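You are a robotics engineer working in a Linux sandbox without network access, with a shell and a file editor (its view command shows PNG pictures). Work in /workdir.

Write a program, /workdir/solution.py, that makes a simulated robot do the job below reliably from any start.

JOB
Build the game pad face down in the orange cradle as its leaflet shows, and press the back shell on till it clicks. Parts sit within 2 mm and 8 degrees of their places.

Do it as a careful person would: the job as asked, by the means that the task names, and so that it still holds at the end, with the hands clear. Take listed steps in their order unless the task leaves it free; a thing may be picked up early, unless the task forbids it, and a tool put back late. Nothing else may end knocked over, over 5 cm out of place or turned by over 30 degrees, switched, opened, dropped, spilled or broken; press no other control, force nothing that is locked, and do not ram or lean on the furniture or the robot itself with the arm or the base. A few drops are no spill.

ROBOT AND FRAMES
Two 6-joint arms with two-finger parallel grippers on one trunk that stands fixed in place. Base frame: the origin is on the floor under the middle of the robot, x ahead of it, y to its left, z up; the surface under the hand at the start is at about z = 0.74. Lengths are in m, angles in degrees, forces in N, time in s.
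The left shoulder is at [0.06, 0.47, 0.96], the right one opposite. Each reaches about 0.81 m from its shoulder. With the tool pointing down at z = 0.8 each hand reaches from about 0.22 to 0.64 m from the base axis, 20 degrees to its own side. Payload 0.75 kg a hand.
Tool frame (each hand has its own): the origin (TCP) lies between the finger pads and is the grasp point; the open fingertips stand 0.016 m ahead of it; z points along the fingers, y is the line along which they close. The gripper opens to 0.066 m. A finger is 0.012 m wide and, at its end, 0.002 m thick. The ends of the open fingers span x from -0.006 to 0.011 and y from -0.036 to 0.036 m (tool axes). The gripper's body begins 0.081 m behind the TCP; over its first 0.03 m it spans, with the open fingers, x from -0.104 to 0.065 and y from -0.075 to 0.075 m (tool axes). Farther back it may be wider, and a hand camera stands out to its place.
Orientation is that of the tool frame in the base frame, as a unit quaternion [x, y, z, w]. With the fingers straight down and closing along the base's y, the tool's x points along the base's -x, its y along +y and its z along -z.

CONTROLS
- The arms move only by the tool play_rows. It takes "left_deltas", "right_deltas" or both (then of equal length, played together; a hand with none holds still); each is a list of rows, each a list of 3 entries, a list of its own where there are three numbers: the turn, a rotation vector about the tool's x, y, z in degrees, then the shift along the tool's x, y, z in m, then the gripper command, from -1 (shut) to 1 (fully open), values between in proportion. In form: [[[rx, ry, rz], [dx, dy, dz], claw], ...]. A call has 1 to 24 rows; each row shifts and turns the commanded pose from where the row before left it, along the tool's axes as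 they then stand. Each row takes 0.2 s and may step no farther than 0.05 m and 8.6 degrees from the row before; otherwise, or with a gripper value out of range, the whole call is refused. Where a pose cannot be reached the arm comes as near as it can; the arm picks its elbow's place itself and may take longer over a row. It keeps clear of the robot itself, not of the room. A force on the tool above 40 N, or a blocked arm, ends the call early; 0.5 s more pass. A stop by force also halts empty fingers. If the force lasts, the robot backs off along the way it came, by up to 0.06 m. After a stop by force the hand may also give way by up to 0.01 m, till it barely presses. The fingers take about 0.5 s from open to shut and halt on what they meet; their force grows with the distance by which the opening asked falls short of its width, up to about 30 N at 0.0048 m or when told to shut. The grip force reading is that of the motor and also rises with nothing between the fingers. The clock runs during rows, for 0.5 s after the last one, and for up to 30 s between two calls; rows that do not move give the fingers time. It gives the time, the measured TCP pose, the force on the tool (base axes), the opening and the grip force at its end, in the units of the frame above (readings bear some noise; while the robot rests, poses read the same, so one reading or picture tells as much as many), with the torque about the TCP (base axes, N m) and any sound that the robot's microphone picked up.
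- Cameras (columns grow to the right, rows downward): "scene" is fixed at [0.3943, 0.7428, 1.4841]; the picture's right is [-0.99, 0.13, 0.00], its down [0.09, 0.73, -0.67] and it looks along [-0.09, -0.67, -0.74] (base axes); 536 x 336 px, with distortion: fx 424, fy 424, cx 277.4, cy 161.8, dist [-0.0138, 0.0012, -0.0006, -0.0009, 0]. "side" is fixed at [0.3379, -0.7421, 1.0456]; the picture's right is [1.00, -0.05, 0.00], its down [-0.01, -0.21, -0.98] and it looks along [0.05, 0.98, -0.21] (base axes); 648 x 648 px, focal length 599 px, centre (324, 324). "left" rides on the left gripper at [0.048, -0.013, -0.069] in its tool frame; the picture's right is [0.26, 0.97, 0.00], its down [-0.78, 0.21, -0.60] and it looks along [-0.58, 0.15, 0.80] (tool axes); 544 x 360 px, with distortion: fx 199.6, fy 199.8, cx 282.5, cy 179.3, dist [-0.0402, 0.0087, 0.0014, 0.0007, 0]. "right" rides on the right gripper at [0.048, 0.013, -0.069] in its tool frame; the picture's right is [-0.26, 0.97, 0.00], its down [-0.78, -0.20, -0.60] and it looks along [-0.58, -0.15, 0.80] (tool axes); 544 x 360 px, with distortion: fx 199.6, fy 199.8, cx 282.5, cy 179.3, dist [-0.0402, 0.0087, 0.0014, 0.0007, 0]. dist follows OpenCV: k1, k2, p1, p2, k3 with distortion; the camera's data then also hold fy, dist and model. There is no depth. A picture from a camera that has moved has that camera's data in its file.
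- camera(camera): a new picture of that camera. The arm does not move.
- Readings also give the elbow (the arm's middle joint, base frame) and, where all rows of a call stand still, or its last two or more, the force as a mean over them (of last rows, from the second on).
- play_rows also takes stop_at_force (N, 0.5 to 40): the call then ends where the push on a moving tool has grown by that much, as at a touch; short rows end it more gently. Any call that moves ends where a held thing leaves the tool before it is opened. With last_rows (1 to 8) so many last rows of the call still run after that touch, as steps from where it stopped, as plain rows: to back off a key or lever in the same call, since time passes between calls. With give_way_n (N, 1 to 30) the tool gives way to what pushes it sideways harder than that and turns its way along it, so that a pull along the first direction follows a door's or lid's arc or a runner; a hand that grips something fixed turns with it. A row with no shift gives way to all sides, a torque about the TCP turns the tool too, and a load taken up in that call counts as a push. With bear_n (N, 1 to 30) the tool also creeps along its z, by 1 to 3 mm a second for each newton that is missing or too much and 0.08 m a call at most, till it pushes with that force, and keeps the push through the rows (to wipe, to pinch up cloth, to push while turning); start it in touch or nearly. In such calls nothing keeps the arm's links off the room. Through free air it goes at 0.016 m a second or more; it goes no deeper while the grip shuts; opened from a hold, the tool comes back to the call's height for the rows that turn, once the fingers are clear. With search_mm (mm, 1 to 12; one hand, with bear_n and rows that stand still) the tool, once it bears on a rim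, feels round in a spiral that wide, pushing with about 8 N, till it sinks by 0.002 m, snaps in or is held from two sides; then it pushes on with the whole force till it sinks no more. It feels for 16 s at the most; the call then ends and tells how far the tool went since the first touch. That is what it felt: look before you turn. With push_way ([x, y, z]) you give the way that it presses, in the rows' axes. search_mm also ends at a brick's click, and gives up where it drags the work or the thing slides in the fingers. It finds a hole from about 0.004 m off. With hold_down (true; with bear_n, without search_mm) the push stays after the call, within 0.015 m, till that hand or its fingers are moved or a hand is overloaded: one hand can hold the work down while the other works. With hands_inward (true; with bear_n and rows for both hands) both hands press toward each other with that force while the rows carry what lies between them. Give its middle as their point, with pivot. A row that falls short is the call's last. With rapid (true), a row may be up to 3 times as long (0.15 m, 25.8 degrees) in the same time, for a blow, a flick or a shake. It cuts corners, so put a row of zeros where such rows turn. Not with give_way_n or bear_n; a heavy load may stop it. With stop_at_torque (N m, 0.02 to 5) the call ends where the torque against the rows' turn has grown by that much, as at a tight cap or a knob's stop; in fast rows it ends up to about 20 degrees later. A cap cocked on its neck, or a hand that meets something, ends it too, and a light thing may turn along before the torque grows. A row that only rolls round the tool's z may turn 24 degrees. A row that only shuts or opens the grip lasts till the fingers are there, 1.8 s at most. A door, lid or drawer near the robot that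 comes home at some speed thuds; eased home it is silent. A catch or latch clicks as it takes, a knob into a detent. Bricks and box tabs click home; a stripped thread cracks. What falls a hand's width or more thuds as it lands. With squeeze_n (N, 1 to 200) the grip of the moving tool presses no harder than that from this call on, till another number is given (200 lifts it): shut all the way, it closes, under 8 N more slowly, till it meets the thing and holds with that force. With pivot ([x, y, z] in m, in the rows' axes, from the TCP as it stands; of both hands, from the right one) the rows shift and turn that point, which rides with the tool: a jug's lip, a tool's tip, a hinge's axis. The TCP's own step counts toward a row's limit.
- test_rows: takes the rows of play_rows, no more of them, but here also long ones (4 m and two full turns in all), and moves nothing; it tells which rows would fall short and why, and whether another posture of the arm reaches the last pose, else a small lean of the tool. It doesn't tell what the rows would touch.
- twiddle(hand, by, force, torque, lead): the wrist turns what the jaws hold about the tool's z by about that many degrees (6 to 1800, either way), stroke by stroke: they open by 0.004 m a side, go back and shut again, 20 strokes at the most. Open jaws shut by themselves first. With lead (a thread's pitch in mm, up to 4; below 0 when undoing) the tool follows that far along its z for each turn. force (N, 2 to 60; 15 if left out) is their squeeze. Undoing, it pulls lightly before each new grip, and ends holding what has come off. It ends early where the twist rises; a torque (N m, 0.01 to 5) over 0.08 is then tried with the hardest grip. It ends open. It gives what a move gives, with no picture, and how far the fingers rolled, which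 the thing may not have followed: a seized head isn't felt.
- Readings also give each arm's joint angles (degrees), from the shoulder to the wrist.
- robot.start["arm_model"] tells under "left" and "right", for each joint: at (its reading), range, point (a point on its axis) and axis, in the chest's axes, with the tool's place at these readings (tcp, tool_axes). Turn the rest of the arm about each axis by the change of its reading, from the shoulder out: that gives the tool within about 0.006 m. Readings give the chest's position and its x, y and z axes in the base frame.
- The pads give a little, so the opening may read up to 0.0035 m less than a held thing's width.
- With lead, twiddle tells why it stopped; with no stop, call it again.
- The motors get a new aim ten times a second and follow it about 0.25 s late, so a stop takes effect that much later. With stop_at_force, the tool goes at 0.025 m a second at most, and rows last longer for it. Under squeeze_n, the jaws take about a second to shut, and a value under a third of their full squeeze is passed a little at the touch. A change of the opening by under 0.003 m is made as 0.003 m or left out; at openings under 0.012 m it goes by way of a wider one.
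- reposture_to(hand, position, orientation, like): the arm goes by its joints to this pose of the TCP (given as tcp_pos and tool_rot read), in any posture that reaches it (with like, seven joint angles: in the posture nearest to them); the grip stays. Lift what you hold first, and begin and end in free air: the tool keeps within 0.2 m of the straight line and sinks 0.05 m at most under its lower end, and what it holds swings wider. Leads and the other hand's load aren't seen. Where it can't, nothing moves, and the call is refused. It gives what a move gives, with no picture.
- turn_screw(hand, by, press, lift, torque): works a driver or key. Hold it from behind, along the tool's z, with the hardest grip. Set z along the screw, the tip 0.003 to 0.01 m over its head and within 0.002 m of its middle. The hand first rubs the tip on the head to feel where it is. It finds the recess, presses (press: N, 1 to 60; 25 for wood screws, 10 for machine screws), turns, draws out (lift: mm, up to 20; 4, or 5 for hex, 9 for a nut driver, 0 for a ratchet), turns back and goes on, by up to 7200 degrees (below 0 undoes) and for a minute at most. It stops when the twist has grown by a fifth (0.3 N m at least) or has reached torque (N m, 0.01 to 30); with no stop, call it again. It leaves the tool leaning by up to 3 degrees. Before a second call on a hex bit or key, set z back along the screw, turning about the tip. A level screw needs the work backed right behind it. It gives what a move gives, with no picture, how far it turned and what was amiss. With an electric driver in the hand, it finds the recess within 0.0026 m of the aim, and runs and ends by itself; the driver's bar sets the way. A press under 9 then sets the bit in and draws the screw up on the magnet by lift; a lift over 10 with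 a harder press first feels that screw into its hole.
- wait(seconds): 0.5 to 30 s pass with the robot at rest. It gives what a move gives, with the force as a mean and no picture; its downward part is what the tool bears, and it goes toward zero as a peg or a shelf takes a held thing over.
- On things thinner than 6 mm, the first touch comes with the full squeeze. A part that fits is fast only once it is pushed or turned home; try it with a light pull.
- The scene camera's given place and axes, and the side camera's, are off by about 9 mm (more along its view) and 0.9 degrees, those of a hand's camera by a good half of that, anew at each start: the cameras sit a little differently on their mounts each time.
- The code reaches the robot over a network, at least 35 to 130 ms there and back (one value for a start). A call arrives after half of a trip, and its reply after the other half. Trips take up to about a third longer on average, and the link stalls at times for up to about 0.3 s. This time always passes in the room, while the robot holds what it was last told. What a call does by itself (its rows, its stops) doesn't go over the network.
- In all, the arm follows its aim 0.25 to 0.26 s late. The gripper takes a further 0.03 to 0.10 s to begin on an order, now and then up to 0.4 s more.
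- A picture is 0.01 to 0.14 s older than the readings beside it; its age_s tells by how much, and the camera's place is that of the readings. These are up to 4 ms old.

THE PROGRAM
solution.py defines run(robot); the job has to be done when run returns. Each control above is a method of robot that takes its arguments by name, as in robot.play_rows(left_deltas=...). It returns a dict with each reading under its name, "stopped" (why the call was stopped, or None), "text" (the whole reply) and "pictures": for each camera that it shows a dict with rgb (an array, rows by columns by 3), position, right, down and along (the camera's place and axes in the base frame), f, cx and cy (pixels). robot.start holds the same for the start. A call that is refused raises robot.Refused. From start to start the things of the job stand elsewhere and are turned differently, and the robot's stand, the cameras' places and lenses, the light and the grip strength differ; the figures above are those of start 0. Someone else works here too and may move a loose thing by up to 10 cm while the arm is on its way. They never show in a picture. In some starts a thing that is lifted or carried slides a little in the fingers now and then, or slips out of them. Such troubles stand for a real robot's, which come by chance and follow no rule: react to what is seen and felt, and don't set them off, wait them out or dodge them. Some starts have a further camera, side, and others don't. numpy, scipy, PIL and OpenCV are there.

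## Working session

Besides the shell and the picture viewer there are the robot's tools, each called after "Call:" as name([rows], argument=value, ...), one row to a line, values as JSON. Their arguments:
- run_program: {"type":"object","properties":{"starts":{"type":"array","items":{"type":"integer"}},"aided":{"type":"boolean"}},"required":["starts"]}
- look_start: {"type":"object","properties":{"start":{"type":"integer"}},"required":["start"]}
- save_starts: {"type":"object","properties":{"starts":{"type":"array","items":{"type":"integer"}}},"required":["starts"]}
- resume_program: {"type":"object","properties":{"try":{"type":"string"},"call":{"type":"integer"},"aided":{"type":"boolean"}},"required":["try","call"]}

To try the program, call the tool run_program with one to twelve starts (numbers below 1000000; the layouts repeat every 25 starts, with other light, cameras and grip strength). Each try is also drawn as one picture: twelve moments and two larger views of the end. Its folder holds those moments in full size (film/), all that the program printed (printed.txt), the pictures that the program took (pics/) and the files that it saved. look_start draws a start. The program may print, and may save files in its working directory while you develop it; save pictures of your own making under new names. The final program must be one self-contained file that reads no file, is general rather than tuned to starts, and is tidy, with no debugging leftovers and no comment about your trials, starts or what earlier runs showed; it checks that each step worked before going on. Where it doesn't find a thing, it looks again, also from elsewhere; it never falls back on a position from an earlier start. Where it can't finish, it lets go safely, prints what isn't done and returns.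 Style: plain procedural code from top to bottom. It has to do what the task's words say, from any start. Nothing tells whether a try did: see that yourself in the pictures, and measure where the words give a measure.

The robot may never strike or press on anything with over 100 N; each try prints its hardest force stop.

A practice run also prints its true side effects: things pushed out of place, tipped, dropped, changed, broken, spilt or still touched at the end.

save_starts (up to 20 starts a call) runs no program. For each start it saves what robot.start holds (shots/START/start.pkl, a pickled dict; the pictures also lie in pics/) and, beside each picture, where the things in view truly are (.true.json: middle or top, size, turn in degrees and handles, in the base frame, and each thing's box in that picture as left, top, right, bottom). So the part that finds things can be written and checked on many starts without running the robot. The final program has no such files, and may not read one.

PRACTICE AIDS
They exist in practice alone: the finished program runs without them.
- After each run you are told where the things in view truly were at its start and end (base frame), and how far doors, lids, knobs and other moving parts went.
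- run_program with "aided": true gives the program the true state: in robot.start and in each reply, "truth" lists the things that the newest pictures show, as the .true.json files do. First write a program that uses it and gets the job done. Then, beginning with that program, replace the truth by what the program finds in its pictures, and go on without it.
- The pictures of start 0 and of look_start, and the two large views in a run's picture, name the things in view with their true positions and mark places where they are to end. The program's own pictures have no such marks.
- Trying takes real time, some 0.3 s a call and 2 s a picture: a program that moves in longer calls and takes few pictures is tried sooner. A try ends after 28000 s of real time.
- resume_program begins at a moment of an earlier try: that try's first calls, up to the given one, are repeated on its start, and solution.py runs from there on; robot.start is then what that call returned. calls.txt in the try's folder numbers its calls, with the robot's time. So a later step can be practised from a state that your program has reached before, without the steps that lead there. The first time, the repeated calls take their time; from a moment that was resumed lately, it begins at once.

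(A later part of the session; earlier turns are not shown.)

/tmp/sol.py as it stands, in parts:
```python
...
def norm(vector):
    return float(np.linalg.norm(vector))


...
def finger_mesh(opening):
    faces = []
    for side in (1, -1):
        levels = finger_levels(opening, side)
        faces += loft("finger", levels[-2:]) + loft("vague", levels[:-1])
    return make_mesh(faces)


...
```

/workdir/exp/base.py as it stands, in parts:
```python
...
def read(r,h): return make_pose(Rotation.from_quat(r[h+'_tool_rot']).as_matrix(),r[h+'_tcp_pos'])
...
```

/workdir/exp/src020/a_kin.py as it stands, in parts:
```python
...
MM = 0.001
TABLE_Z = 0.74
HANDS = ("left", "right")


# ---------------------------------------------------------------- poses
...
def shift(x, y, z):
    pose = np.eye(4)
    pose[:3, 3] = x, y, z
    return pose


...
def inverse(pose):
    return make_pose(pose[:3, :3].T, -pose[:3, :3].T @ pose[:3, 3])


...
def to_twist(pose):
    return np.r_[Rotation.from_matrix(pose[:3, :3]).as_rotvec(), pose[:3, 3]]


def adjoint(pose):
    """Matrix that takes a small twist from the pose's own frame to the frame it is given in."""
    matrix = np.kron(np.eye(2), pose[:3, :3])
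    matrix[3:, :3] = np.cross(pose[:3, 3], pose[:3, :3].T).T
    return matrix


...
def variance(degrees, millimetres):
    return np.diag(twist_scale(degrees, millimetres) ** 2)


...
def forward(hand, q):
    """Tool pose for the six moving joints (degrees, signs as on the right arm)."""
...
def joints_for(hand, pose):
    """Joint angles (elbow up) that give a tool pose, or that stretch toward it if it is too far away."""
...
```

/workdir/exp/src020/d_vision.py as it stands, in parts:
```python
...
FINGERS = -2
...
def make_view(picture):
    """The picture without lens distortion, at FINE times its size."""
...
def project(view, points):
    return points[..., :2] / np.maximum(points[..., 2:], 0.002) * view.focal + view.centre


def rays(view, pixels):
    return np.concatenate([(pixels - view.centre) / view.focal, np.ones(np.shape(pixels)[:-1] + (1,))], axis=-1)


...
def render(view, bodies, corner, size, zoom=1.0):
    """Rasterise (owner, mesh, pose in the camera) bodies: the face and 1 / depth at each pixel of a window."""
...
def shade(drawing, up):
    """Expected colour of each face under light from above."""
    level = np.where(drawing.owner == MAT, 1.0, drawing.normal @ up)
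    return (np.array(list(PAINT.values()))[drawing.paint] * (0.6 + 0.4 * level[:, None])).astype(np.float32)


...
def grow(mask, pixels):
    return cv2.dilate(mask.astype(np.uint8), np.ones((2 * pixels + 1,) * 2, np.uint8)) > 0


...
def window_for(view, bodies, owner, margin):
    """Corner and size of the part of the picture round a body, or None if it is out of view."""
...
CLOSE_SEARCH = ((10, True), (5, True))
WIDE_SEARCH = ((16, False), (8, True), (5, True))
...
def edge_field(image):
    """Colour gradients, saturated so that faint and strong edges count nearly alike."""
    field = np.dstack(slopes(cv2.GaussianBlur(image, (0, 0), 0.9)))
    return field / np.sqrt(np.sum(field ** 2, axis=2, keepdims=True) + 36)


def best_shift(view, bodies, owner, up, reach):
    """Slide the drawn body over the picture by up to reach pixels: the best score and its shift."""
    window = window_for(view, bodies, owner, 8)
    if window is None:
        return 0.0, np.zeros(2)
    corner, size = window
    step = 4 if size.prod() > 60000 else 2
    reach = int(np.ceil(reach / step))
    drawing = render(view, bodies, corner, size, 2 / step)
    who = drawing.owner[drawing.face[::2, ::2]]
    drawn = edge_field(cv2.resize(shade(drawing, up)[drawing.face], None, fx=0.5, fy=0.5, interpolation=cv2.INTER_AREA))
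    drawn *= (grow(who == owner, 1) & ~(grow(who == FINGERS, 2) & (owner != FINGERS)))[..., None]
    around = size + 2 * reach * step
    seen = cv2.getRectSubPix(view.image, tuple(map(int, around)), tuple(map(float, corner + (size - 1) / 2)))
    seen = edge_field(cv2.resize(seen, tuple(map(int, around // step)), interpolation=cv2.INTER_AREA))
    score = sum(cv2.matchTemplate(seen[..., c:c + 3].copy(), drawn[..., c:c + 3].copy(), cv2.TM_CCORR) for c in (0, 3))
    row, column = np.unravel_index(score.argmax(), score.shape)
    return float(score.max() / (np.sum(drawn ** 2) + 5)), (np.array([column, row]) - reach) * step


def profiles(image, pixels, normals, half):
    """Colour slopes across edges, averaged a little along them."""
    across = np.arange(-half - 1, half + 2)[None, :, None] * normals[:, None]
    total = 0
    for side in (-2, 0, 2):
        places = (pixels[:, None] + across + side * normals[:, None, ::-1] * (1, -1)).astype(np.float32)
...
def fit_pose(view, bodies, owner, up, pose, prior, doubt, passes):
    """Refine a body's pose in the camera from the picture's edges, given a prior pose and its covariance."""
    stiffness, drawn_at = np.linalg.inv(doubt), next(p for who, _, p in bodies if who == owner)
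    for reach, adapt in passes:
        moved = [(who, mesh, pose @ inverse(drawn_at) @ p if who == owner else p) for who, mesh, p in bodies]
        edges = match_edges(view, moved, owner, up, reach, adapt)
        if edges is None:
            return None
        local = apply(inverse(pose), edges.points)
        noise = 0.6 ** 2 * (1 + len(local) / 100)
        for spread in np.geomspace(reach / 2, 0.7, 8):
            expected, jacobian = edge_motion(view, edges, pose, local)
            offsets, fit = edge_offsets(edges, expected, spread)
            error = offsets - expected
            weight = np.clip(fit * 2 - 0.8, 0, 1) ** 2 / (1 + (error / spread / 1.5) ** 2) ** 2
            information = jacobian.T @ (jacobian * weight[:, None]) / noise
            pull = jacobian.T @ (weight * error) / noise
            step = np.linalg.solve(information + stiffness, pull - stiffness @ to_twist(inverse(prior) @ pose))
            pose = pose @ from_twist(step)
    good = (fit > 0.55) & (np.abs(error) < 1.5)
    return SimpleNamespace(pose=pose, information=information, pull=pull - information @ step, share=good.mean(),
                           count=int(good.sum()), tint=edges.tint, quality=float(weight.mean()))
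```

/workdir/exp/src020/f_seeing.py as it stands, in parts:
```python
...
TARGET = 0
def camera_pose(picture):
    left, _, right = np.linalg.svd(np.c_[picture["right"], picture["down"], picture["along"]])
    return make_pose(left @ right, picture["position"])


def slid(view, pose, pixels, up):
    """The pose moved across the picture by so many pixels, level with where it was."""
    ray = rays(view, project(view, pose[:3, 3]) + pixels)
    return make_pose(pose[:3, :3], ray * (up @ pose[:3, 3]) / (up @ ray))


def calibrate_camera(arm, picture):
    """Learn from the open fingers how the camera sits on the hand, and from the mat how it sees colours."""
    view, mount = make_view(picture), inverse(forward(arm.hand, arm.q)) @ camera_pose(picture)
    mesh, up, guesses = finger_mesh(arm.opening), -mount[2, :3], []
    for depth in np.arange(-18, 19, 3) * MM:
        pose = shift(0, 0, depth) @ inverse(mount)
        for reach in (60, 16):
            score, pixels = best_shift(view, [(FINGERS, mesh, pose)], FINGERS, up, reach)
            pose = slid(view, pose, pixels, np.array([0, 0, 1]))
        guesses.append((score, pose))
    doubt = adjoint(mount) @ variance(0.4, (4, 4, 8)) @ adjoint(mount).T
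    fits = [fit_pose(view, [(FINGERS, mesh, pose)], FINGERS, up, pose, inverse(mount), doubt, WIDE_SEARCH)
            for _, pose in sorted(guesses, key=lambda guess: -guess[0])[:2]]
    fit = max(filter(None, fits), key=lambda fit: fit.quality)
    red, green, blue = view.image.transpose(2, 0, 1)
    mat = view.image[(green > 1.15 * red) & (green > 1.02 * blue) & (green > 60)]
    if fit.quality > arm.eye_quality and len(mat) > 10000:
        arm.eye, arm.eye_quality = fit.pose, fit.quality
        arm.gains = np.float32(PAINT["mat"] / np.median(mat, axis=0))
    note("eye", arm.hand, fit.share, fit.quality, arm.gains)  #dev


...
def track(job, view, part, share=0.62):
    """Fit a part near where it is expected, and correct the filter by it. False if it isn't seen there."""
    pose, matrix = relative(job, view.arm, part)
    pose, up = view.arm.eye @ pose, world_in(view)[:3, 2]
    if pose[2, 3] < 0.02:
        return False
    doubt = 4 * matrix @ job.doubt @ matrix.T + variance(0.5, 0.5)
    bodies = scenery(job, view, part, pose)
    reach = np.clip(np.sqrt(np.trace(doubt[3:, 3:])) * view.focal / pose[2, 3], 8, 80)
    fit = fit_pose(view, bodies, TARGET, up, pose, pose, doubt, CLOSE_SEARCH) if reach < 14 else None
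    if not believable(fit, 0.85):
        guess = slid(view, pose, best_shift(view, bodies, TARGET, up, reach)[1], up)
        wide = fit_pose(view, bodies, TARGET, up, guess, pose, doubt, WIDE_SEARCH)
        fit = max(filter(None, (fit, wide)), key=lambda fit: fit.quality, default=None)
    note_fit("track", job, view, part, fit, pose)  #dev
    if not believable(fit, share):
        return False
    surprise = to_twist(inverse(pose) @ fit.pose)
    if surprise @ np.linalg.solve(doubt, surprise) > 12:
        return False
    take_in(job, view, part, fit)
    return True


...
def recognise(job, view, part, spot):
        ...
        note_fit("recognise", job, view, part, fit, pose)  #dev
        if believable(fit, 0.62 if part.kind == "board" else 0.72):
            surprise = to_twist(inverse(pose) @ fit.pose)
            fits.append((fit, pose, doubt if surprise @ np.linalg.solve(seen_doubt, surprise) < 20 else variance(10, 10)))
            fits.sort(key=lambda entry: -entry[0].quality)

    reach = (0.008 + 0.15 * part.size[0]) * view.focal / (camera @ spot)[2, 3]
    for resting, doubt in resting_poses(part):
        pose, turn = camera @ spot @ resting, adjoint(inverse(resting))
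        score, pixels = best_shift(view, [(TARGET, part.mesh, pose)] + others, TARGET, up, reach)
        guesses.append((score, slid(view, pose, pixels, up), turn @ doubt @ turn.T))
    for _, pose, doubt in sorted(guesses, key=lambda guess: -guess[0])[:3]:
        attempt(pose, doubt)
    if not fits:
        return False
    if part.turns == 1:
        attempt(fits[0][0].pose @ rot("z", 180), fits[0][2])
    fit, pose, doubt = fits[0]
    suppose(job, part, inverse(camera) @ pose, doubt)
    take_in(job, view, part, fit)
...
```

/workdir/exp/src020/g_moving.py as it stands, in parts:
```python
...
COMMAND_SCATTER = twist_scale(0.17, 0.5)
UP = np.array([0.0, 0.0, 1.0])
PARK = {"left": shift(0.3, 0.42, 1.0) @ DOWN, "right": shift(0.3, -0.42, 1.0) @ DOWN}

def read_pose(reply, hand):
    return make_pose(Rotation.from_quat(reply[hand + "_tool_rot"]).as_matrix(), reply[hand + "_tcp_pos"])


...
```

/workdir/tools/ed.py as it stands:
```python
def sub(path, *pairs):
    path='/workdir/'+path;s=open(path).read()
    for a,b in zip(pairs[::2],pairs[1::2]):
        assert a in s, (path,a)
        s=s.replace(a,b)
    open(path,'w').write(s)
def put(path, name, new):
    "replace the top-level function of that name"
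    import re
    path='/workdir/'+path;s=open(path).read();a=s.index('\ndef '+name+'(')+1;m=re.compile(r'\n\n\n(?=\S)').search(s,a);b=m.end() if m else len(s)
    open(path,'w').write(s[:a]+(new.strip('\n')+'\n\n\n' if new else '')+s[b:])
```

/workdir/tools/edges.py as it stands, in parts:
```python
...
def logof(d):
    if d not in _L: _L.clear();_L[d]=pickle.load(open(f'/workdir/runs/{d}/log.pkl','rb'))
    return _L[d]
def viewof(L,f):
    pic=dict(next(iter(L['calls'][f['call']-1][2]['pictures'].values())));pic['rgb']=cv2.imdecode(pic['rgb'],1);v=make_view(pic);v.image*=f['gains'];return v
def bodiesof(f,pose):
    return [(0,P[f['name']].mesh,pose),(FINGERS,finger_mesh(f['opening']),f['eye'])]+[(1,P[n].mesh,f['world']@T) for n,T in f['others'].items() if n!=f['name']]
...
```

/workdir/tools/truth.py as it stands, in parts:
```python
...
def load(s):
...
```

View /tmp/a.png

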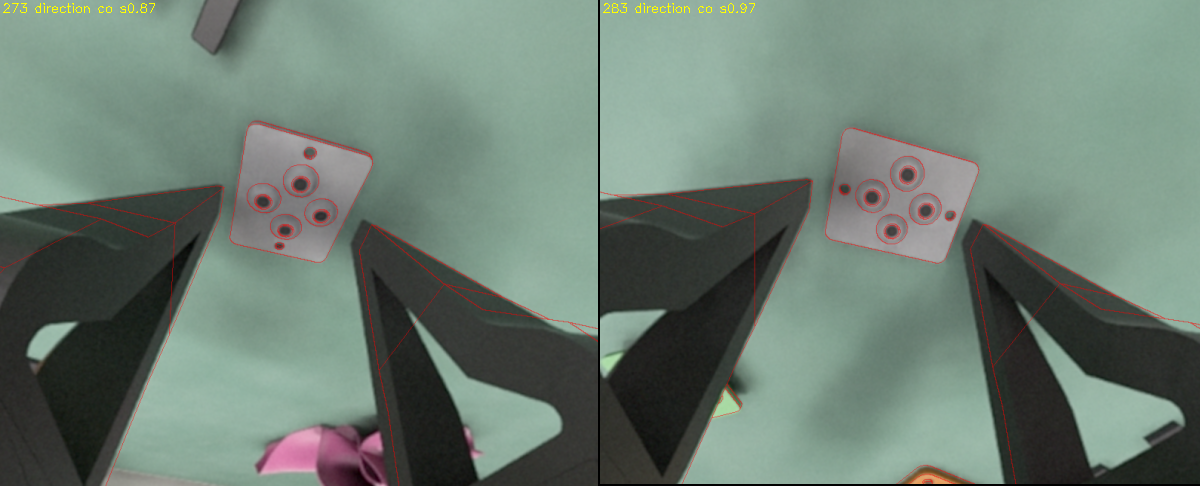

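```bash
cd /workdir && export OMP_NUM_THREADS=1 OPENBLAS_NUM_THREADS=1 && cat > /tmp/e.py <<'EOF'
exec(open('/workdir/tools/ed.py').read())
put('src/d_vision.py','best_shift','''
def best_shift(view, bodies, owner, up, reach):
    """Slide the first body, level, over the picture by up to reach pixels: the best score and its pose there."""
    window, pose = window_for(view, bodies, owner, 8), bodies[0][2]
    if window is None:
        return 0.0, pose
    corner, size = window
    step = 4 if size.prod() > 60000 else 2
    reach = int(np.ceil(reach / step))
    drawing = render(view, bodies, corner, size, 2 / step)
    who = drawing.owner[drawing.face[::2, ::2]]
    drawn = edge_field(cv2.resize(shade(drawing, up)[drawing.face], None, fx=0.5, fy=0.5, interpolation=cv2.INTER_AREA))
    drawn *= (grow(who == owner, 1) & ~(grow(who == FINGERS, 2) & (owner != FINGERS)))[..., None]
    around = size + 2 * reach * step
    seen = cv2.getRectSubPix(view.image, tuple(map(int, around)), tuple(map(float, corner + (size - 1) / 2)))
    seen = edge_field(cv2.resize(seen, tuple(map(int, around // step)), interpolation=cv2.INTER_AREA))
    score = sum(cv2.matchTemplate(seen[..., c:c + 3].copy(), drawn[..., c:c + 3].copy(), cv2.TM_CCORR) for c in (0, 3))
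    pixels = (np.array(np.unravel_index(score.argmax(), score.shape))[::-1] - reach) * step
    edge = (who == owner) & (np.sum(drawn ** 2, axis=2) > 0.3)
    if not edge.any():
        return 0.0, pose
    middle = rays(view, corner + step * np.argwhere(edge).mean(axis=0)[::-1]) / drawing.near[::2, ::2][edge].mean()
    ray = rays(view, project(view, middle) + pixels)
    return float(score.max() / (np.sum(drawn ** 2) + 5)), shift(*ray * (up @ middle) / (up @ ray) - middle) @ pose
''')
put('src/f_seeing.py','slid','')
sub('src/f_seeing.py','''    mesh, up, guesses = finger_mesh(arm.opening), -mount[2, :3], []''','''    mesh, up, guesses = finger_mesh(arm.opening), -mount[2, :3], []''',
'''            score, pixels = best_shift(view, [(FINGERS, mesh, pose)], FINGERS, up, reach)
            pose = slid(view, pose, pixels, np.array([0, 0, 1]))
''','''            score, pose = best_shift(view, [(FINGERS, mesh, pose)], FINGERS, -UP, reach)
''',
'''        guess = slid(view, pose, best_shift(view, bodies, TARGET, up, reach)[1], up)
''','''        guess = best_shift(view, bodies, TARGET, up, reach)[1]
''',
'''        pose, turn = camera @ spot @ resting, adjoint(inverse(resting))
        score, pixels = best_shift(view, [(TARGET, part.mesh, pose)] + others, TARGET, up, reach)
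        guesses.append((score, slid(view, pose, pixels, up), turn @ doubt @ turn.T))
''','''        bodies, turn = [(TARGET, part.mesh, camera @ spot @ resting)] + others, adjoint(inverse(resting))
        guesses.append((*best_shift(view, bodies, TARGET, up, reach), turn @ doubt @ turn.T))
''')
sub('src/g_moving.py','UP = np.array([0.0, 0.0, 1.0])\n','')
sub('src/a_kin.py','HANDS = ("left", "right")\n','HANDS = ("left", "right")\nUP = np.array([0.0, 0.0, 1.0])\n')
EOF
python /tmp/e.py; cat > tools/starts.py <<'EOF'
def all_starts():
    import os
    for d in sorted(glob.glob('/workdir/runs/02*')):
        n=d.split('start')[1]
        if not os.path.exists(f'/workdir/shots/{n}/start.pkl') and os.path.exists(d+'/log.pkl'):
            L=pickle.load(open(d+'/log.pkl','rb'))
            if L['resume'] is None: os.makedirs(f'/workdir/shots/{n}',exist_ok=True);pickle.dump(L['start'],open(f'/workdir/shots/{n}/start.pkl','wb'))
    for f in sorted(glob.glob('/workdir/shots/*/start.pkl'),key=lambda f:int(f.split('/')[-2])): yield int(f.split('/')[-2]),pickle.load(open(f,'rb'))
EOF
cat > /tmp/t.py <<'EOF'
exec(open('/workdir/tools/off.py').read());exec(open('/workdir/tools/starts.py').read())
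for n,S in all_starts():
    hand=HANDS[int(sys.argv[1])]
    q=joints_for(hand,read_pose(S,hand));picture=S['pictures'][hand]
    view, mount = make_view(picture), inverse(forward(hand, q)) @ camera_pose(picture)
    mesh, up, guesses = finger_mesh(S[hand+'_gripper_width']), -mount[2, :3], []
    for depth in np.arange(-18, 19, 3) * MM:
        pose = shift(0, 0, depth) @ inverse(mount)
        for reach in (60, 16):
            score, pose = best_shift(view, [(FINGERS, mesh, pose)], FINGERS, -UP, reach)
        guesses.append((score, pose,depth))
    doubt = adjoint(mount) @ variance(0.4, (4, 4, 8)) @ adjoint(mount).T
    G=sorted(guesses, key=lambda guess: -guess[0])[:4]
    fits = [fit_pose(view, [(FINGERS, mesh, pose)], FINGERS, up, pose, inverse(mount), doubt, WIDE_SEARCH) for _, pose,_ in G]
    b=max(fits,key=lambda f:f.quality)
    if fits[0].share<.93 or n==121: print(n,hand,[(round(g[2]*1e3),round(g[0],2),round(float(f.share),2),round(f.quality,2)) for g,f in zip(G,fits)],to_twist(b.pose@mount)*_U)
EOF
python /tmp/t.py 0 > /tmp/o0 ; python /tmp/t.py 1 > /tmp/o1; wait; cat /tmp/o0 /tmp/o1
```

```text
0 left [(-3, 0.71, 0.89, 0.53), (0, 0.69, 0.74, 0.58), (-6, 0.67, 0.9, 0.53), (3, 0.66, 1.0, 0.89)] [ 0.4  -0.24 -0.28 -0.61 -5.52  9.3 ]
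10 left [(-9, 0.8, 0.74, 0.57), (-3, 0.79, 1.0, 0.9), (0, 0.79, 1.0, 0.89), (3, 0.78, 1.0, 0.89)] [-0.   -0.03 -0.4  -0.27 -0.54  1.2 ]
20 left [(-3, 0.77, 0.69, 0.55), (-6, 0.76, 0.82, 0.52), (3, 0.75, 0.95, 0.84), (0, 0.74, 0.95, 0.84)] [ 0.03 -0.41 -0.28 -2.59 -1.32  4.65]
23 left [(-3, 0.74, 0.89, 0.52), (0, 0.74, 0.88, 0.51), (3, 0.72, 1.0, 0.9), (6, 0.71, 1.0, 0.9)] [ 0.2  -0.54  0.05 -0.9  -5.33 11.3 ]
29 left [(-9, 0.77, 0.76, 0.59), (6, 0.76, 0.99, 0.85), (0, 0.76, 0.99, 0.85), (-3, 0.75, 0.75, 0.61)] [-0.3  -0.24 -0.79 -1.29  1.82  4.98]
117 left [(-12, 0.79, 0.88, 0.55), (-9, 0.79, 0.76, 0.57), (0, 0.78, 0.99, 0.86), (3, 0.76, 0.99, 0.86)] [-0.27  0.27 -0.45 -1.49 -1.99 -0.38]
121 left [(-6, 0.77, 0.75, 0.58), (3, 0.74, 0.99, 0.88), (-9, 0.74, 0.87, 0.51), (-3, 0.74, 0.99, 0.88)] [ 0.26 -0.2  -0.3  -0.17 -2.51  2.87]
3 right [(-3, 0.78, 0.91, 0.55), (0, 0.75, 0.91, 0.54), (6, 0.75, 0.98, 0.86), (3, 0.73, 0.98, 0.87)] [ 0.03  0.03 -0.06  1.8  -4.18  5.71]
5 right [(-6, 0.79, 0.84, 0.58), (3, 0.76, 0.96, 0.84), (-3, 0.76, 0.96, 0.83), (6, 0.75, 0.96, 0.83)] [ 0.76  0.21  0.08  2.39 -1.37  1.59]
8 right [(-6, 0.79, 0.79, 0.45), (-3, 0.76, 0.97, 0.72), (0, 0.75, 0.97, 0.73), (3, 0.74, 0.97, 0.72)] [ 0.27 -0.55  0.5   0.66 -3.33  1.7 ]
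16 right [(-9, 0.82, 0.81, 0.53), (-3, 0.81, 0.97, 0.79), (0, 0.79, 0.97, 0.79), (-6, 0.78, 0.96, 0.79)] [-0.02  0.03 -0.21 -0.17 -1.67 -2.78]
18 right [(3, 0.76, 0.78, 0.51), (-3, 0.75, 0.73, 0.57), (0, 0.74, 0.79, 0.52), (6, 0.73, 0.96, 0.85)] [ 0.05 -0.17  0.21 -2.68 -3.71  8.86]
19 right [(-9, 0.8, 0.8, 0.5), (-3, 0.79, 0.98, 0.76), (-6, 0.78, 0.98, 0.77), (0, 0.77, 0.98, 0.75)] [-0.12  0.01 -0.33 -3.02  3.01 -1.96]
20 right [(-9, 0.77, 0.87, 0.47), (0, 0.77, 0.93, 0.79), (-3, 0.76, 0.93, 0.79), (-6, 0.75, 0.87, 0.48)] [-0.33 -0.05 -0.31 -2.72  3.85 -1.81]
21 right [(0, 0.77, 0.86, 0.55), (-3, 0.73, 0.86, 0.54), (3, 0.72, 0.98, 0.88), (6, 0.71, 0.98, 0.88)] [-0.46  0.09 -0.25  4.44 -3.46  8.28]
22 right [(-6, 0.82, 0.79, 0.47), (-3, 0.79, 0.9, 0.69), (0, 0.76, 0.9, 0.69), (3, 0.75, 0.91, 0.7)] [-0.29 -0.39 -0.12  3.38 -1.52  1.38]
24 right [(-3, 0.81, 0.9, 0.7), (0, 0.75, 0.9, 0.7), (-6, 0.75, 0.89, 0.7), (-12, 0.71, 0.77, 0.46)] [ 0.49  0.    0.22  0.65 -1.95 -4.29]
27 right [(0, 0.83, 0.88, 0.57), (3, 0.79, 0.98, 0.83), (-3, 0.74, 0.88, 0.57), (-6, 0.73, 0.74, 0.6)] [-0.24 -0.12  0.05 -1.55  1.97  7.05]
28 right [(-6, 0.85, 0.8, 0.53), (0, 0.79, 0.96, 0.74), (3, 0.79, 0.95, 0.73), (-3, 0.78, 0.95, 0.75)] [0.08 0.3  0.1  3.95 0.58 0.71]
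121 right [(0, 0.78, 0.87, 0.52), (-3, 0.74, 0.87, 0.52), (6, 0.73, 0.96, 0.83), (3, 0.73, 0.96, 0.83)] [-0.05 -0.14 -0.3  -0.55 -1.21  6.56]
122 right [(-6, 0.86, 0.8, 0.53), (-3, 0.8, 0.95, 0.77), (-9, 0.76, 0.81, 0.53), (3, 0.76, 0.96, 0.77)] [-0.03  0.33 -0.02  1.91 -1.88  1.15]
```

```bash
cd /workdir && export OMP_NUM_THREADS=1 OPENBLAS_NUM_THREADS=1 && cat > /tmp/e.py <<'EOF'
exec(open('/workdir/tools/ed.py').read())
s=open('/workdir/src/f_seeing.py').read()
a=s.index('    mesh, up, guesses = finger_mesh');b=s.index('    fit = max(filter(None, fits), key')
open('/workdir/src/f_seeing.py','w').write(s[:a]+'''    mesh, doubt, fits = finger_mesh(arm.opening), adjoint(mount) @ variance(0.4, (4, 4, 8)) @ adjoint(mount).T, []
    for depth in np.arange(-15, 22, 3) * MM:
        pose = shift(0, 0, depth) @ inverse(mount)
        for reach in (60, 16):
            pose = best_shift(view, [(FINGERS, mesh, pose)], FINGERS, -UP, reach)[1]
        fits.append(fit_pose(view, [(FINGERS, mesh, pose)], FINGERS, -mount[2, :3], pose, inverse(mount), doubt,
                             WIDE_SEARCH))
'''+s[b:])
sub('src/d_vision.py','''    return SimpleNamespace(pose=pose, information=information, pull=pull - information @ step, share=good.mean(),
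                           count=int(good.sum()), tint=edges.tint, quality=float(weight.mean()))''',
'''    telling = (jacobian[:, 2:5] / (np.abs(local[:, :2]).max(), 1, 1) * edges.points[:, 2:] / view.focal) ** 2
    return SimpleNamespace(pose=pose, information=information, pull=pull - information @ step, share=good.mean(),
                           count=int(good.sum()), tint=edges.tint, quality=float(weight.mean()),
                           support=(good @ telling + 1) / (telling.sum(axis=0) + 1))''')
EOF
python /tmp/e.py; cat > /tmp/t.py <<'EOF'
__name__='x'
exec(open('/workdir/tools/edges.py').read())
R=[]
for d in (['020_start116','020_start118','020_start122'],['019_start9','020_start120','019_start6'])[int(sys.argv[1])]:
    L=logof(d);best={}
    for f in L['fits']:
        k=f['call'],f['name']
        if f['fit']['share']>.5 and norm(f['fit']['pose'][:3,3])<.2 and (k not in best or f['fit']['quality']>best[k]['fit']['quality']): best[k]=f
    for f in best.values():
        if f['held']==f['name'] and 'contact' in f['name']: continue
        v=viewof(L,f);p=f['fit']['pose'];fit=fit_pose(v,bodiesof(f,p),0,f['world'][:3,2],p,p,variance(.3,.3),CLOSE_SEARCH[1:])
        if fit: R.append((d,f['call'],f['name'],f['held']==f['name'],fit.share,fit.support))
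pickle.dump(R,open(f'/tmp/sup{sys.argv[1]}.pkl','wb'))
EOF
python /tmp/t.py 0 & python /tmp/t.py 1; wait; python - <<'EOF'
import pickle,numpy as np
R=pickle.load(open('/tmp/sup0.pkl','rb'))+pickle.load(open('/tmp/sup1.pkl','rb'))
k=lambda r:(r[2].split()[-1] if r[2].endswith(('button','pad')) else 'menu key' if 'menu key' in r[2] else r[2],r[3])
for g in sorted({k(r) for r in R}):
    G=sorted([r for r in R if k(r)==g],key=lambda r:r[5].min());s=np.array([r[5].min() for r in G])
    print(g,len(G),np.percentile(s,[5,25,50]).round(2),[(r[0][9:],r[1],round(float(r[5].min()),2),int(r[5].argmin())) for r in G if r[5].min()<.5][:14])
EOF
```

```text
('back shell', False) 20 [0.16 0.79 0.9 ] [('116', 357, 0.09, 1), ('116', 355, 0.16, 1), ('9', 553, 0.4, 1)]
('back shell', True) 21 [0.11 0.12 0.5 ] [('116', 413, 0.1, 1), ('116', 425, 0.11, 1), ('116', 436, 0.11, 1), ('116', 401, 0.12, 1), ('116', 367, 0.12, 1), ('116', 389, 0.12, 1), ('116', 378, 0.14, 1), ('116', 364, 0.19, 1), ('120', 408, 0.42, 1), ('120', 403, 0.43, 1), ('120', 405, 0.5, 1)]
('button', False) 101 [0.69 0.8  0.92] [('120', 208, 0.47, 1), ('118', 204, 0.48, 0)]
('button', True) 72 [0.54 0.71 0.83] [('120', 223, 0.27, 0), ('120', 225, 0.47, 1)]
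('circuit board', False) 28 [0.41 0.42 0.68] [('6', 446, 0.39, 2), ('6', 416, 0.4, 2), ('122', 365, 0.41, 2), ('6', 356, 0.41, 2), ('6', 461, 0.41, 2), ('6', 431, 0.41, 2), ('6', 371, 0.41, 2), ('6', 386, 0.42, 2), ('116', 330, 0.42, 1), ('122', 367, 0.42, 2), ('6', 476, 0.42, 2), ('6', 343, 0.43, 2), ('6', 401, 0.43, 2)]
('circuit board', True) 17 [0.57 0.63 0.72] []
('cradle', False) 22 [0.62 0.75 0.83] [('118', 30, 0.36, 1)]
('direction key', False) 28 [0.32 0.77 0.9 ] [('9', 137, 0.25, 0), ('9', 141, 0.29, 0), ('118', 98, 0.38, 0), ('9', 139, 0.4, 0)]
('direction key', True) 27 [0.29 0.44 0.56] [('9', 193, 0.27, 0), ('9', 161, 0.28, 0), ('9', 183, 0.31, 0), ('9', 151, 0.36, 0), ('9', 205, 0.37, 0), ('9', 147, 0.4, 0), ('9', 173, 0.43, 0), ('118', 112, 0.44, 2), ('9', 215, 0.45, 0), ('116', 142, 0.46, 0), ('9', 149, 0.48, 0)]
('front shell', False) 261 [0.66 0.81 0.86] [('6', 257, 0.47, 0)]
('front shell', True) 20 [0.7  0.77 0.83] []
('menu key', False) 55 [0.68 0.87 0.98] [('122', 42, 0.33, 2)]
('menu key', True) 41 [0.64 0.83 0.96] []
('pad', False) 90 [0.7  0.88 0.94] []
```

```bash
cd /workdir && python - <<'EOF'
import json,glob
Y={}
for n in range(25):
    seen={}
    for f in glob.glob(f'/workdir/shots/{n}/**/*.true.json',recursive=True):
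        d=json.load(open(f));d=d if isinstance(d,list) else d.get('things',d)
        for t in d: seen[t['name']]=t
    for k in ('back shell','direction contact pad','button contact pad','menu contact pad','pad circuit board','front shell'):
        if k in seen: Y.setdefault(k,[]).append(round(seen[k]['yaw']))
for k,v in Y.items(): print(k,sorted(v))
print(seen['back shell']);print(seen['direction contact pad']);print(list(seen))
EOF
```

```text
back shell [-150, -96, -96, -95, -94, -90, -90, -90, -90, -90, -88, -87, -87, -85, -85, -84, -82, -81, -79, -76, -76, -68, 84, 88, 94]
direction contact pad [-128, -118, -116, -115, -112, -110, -101, -101, -92, -91, -90, -88, -88, -87, -80, -78, -77, -76, -74, -73, -70, -68, -67, -65, -61]
button contact pad [-127, -105, -103, -102, -96, -95, -95, -94, -94, -93, -90, -90, -89, -89, -87, -87, -85, -84, -81, -80, -77, -74, -71, -69, -54]
menu contact pad [-126, -111, -110, -106, -106, -104, -100, -100, -100, -99, -96, -96, -96, -94, -93, -93, -91, -90, -88, -86, -82, -80, -69, -66, -64]
pad circuit board [-101, -100, -98, -97, -97, -95, -94, -93, -92, -91, -91, -90, -90, -90, -89, -89, -88, -88, -88, -86, -85, -85, -83, -79, -73]
front shell [-134, -118, -103, -102, -98, -96, -96, -94, -94, -91, -90, -89, -88, -84, -82, -79, -78, -13, 19, 21, 45, 88, 92, 143, 160]
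{'name': 'back shell', 'centre': [0.414, -0.177, 0.748], 'size': [0.168, 0.058, 0.017], 'yaw': -90.0, 'tilt': 0, 'foot_top_z': [0.74, 0.757], 'box': [0, 45, 145, 119]}
{'name': 'direction contact pad', 'centre': [0.318, 0.082, 0.748], 'size': [0.038, 0.046, 0.004], 'yaw': -101.0, 'tilt': 16, 'foot_top_z': [0.74, 0.757], 'box': [250, 27, 288, 77]}
['front shell', 'direction key', 'pad button', 'menu key', 'direction contact pad', 'button contact pad', 'menu contact pad', 'pad circuit board', 'back shell', 'clock oscillator', 'program chip', 'relay']
```

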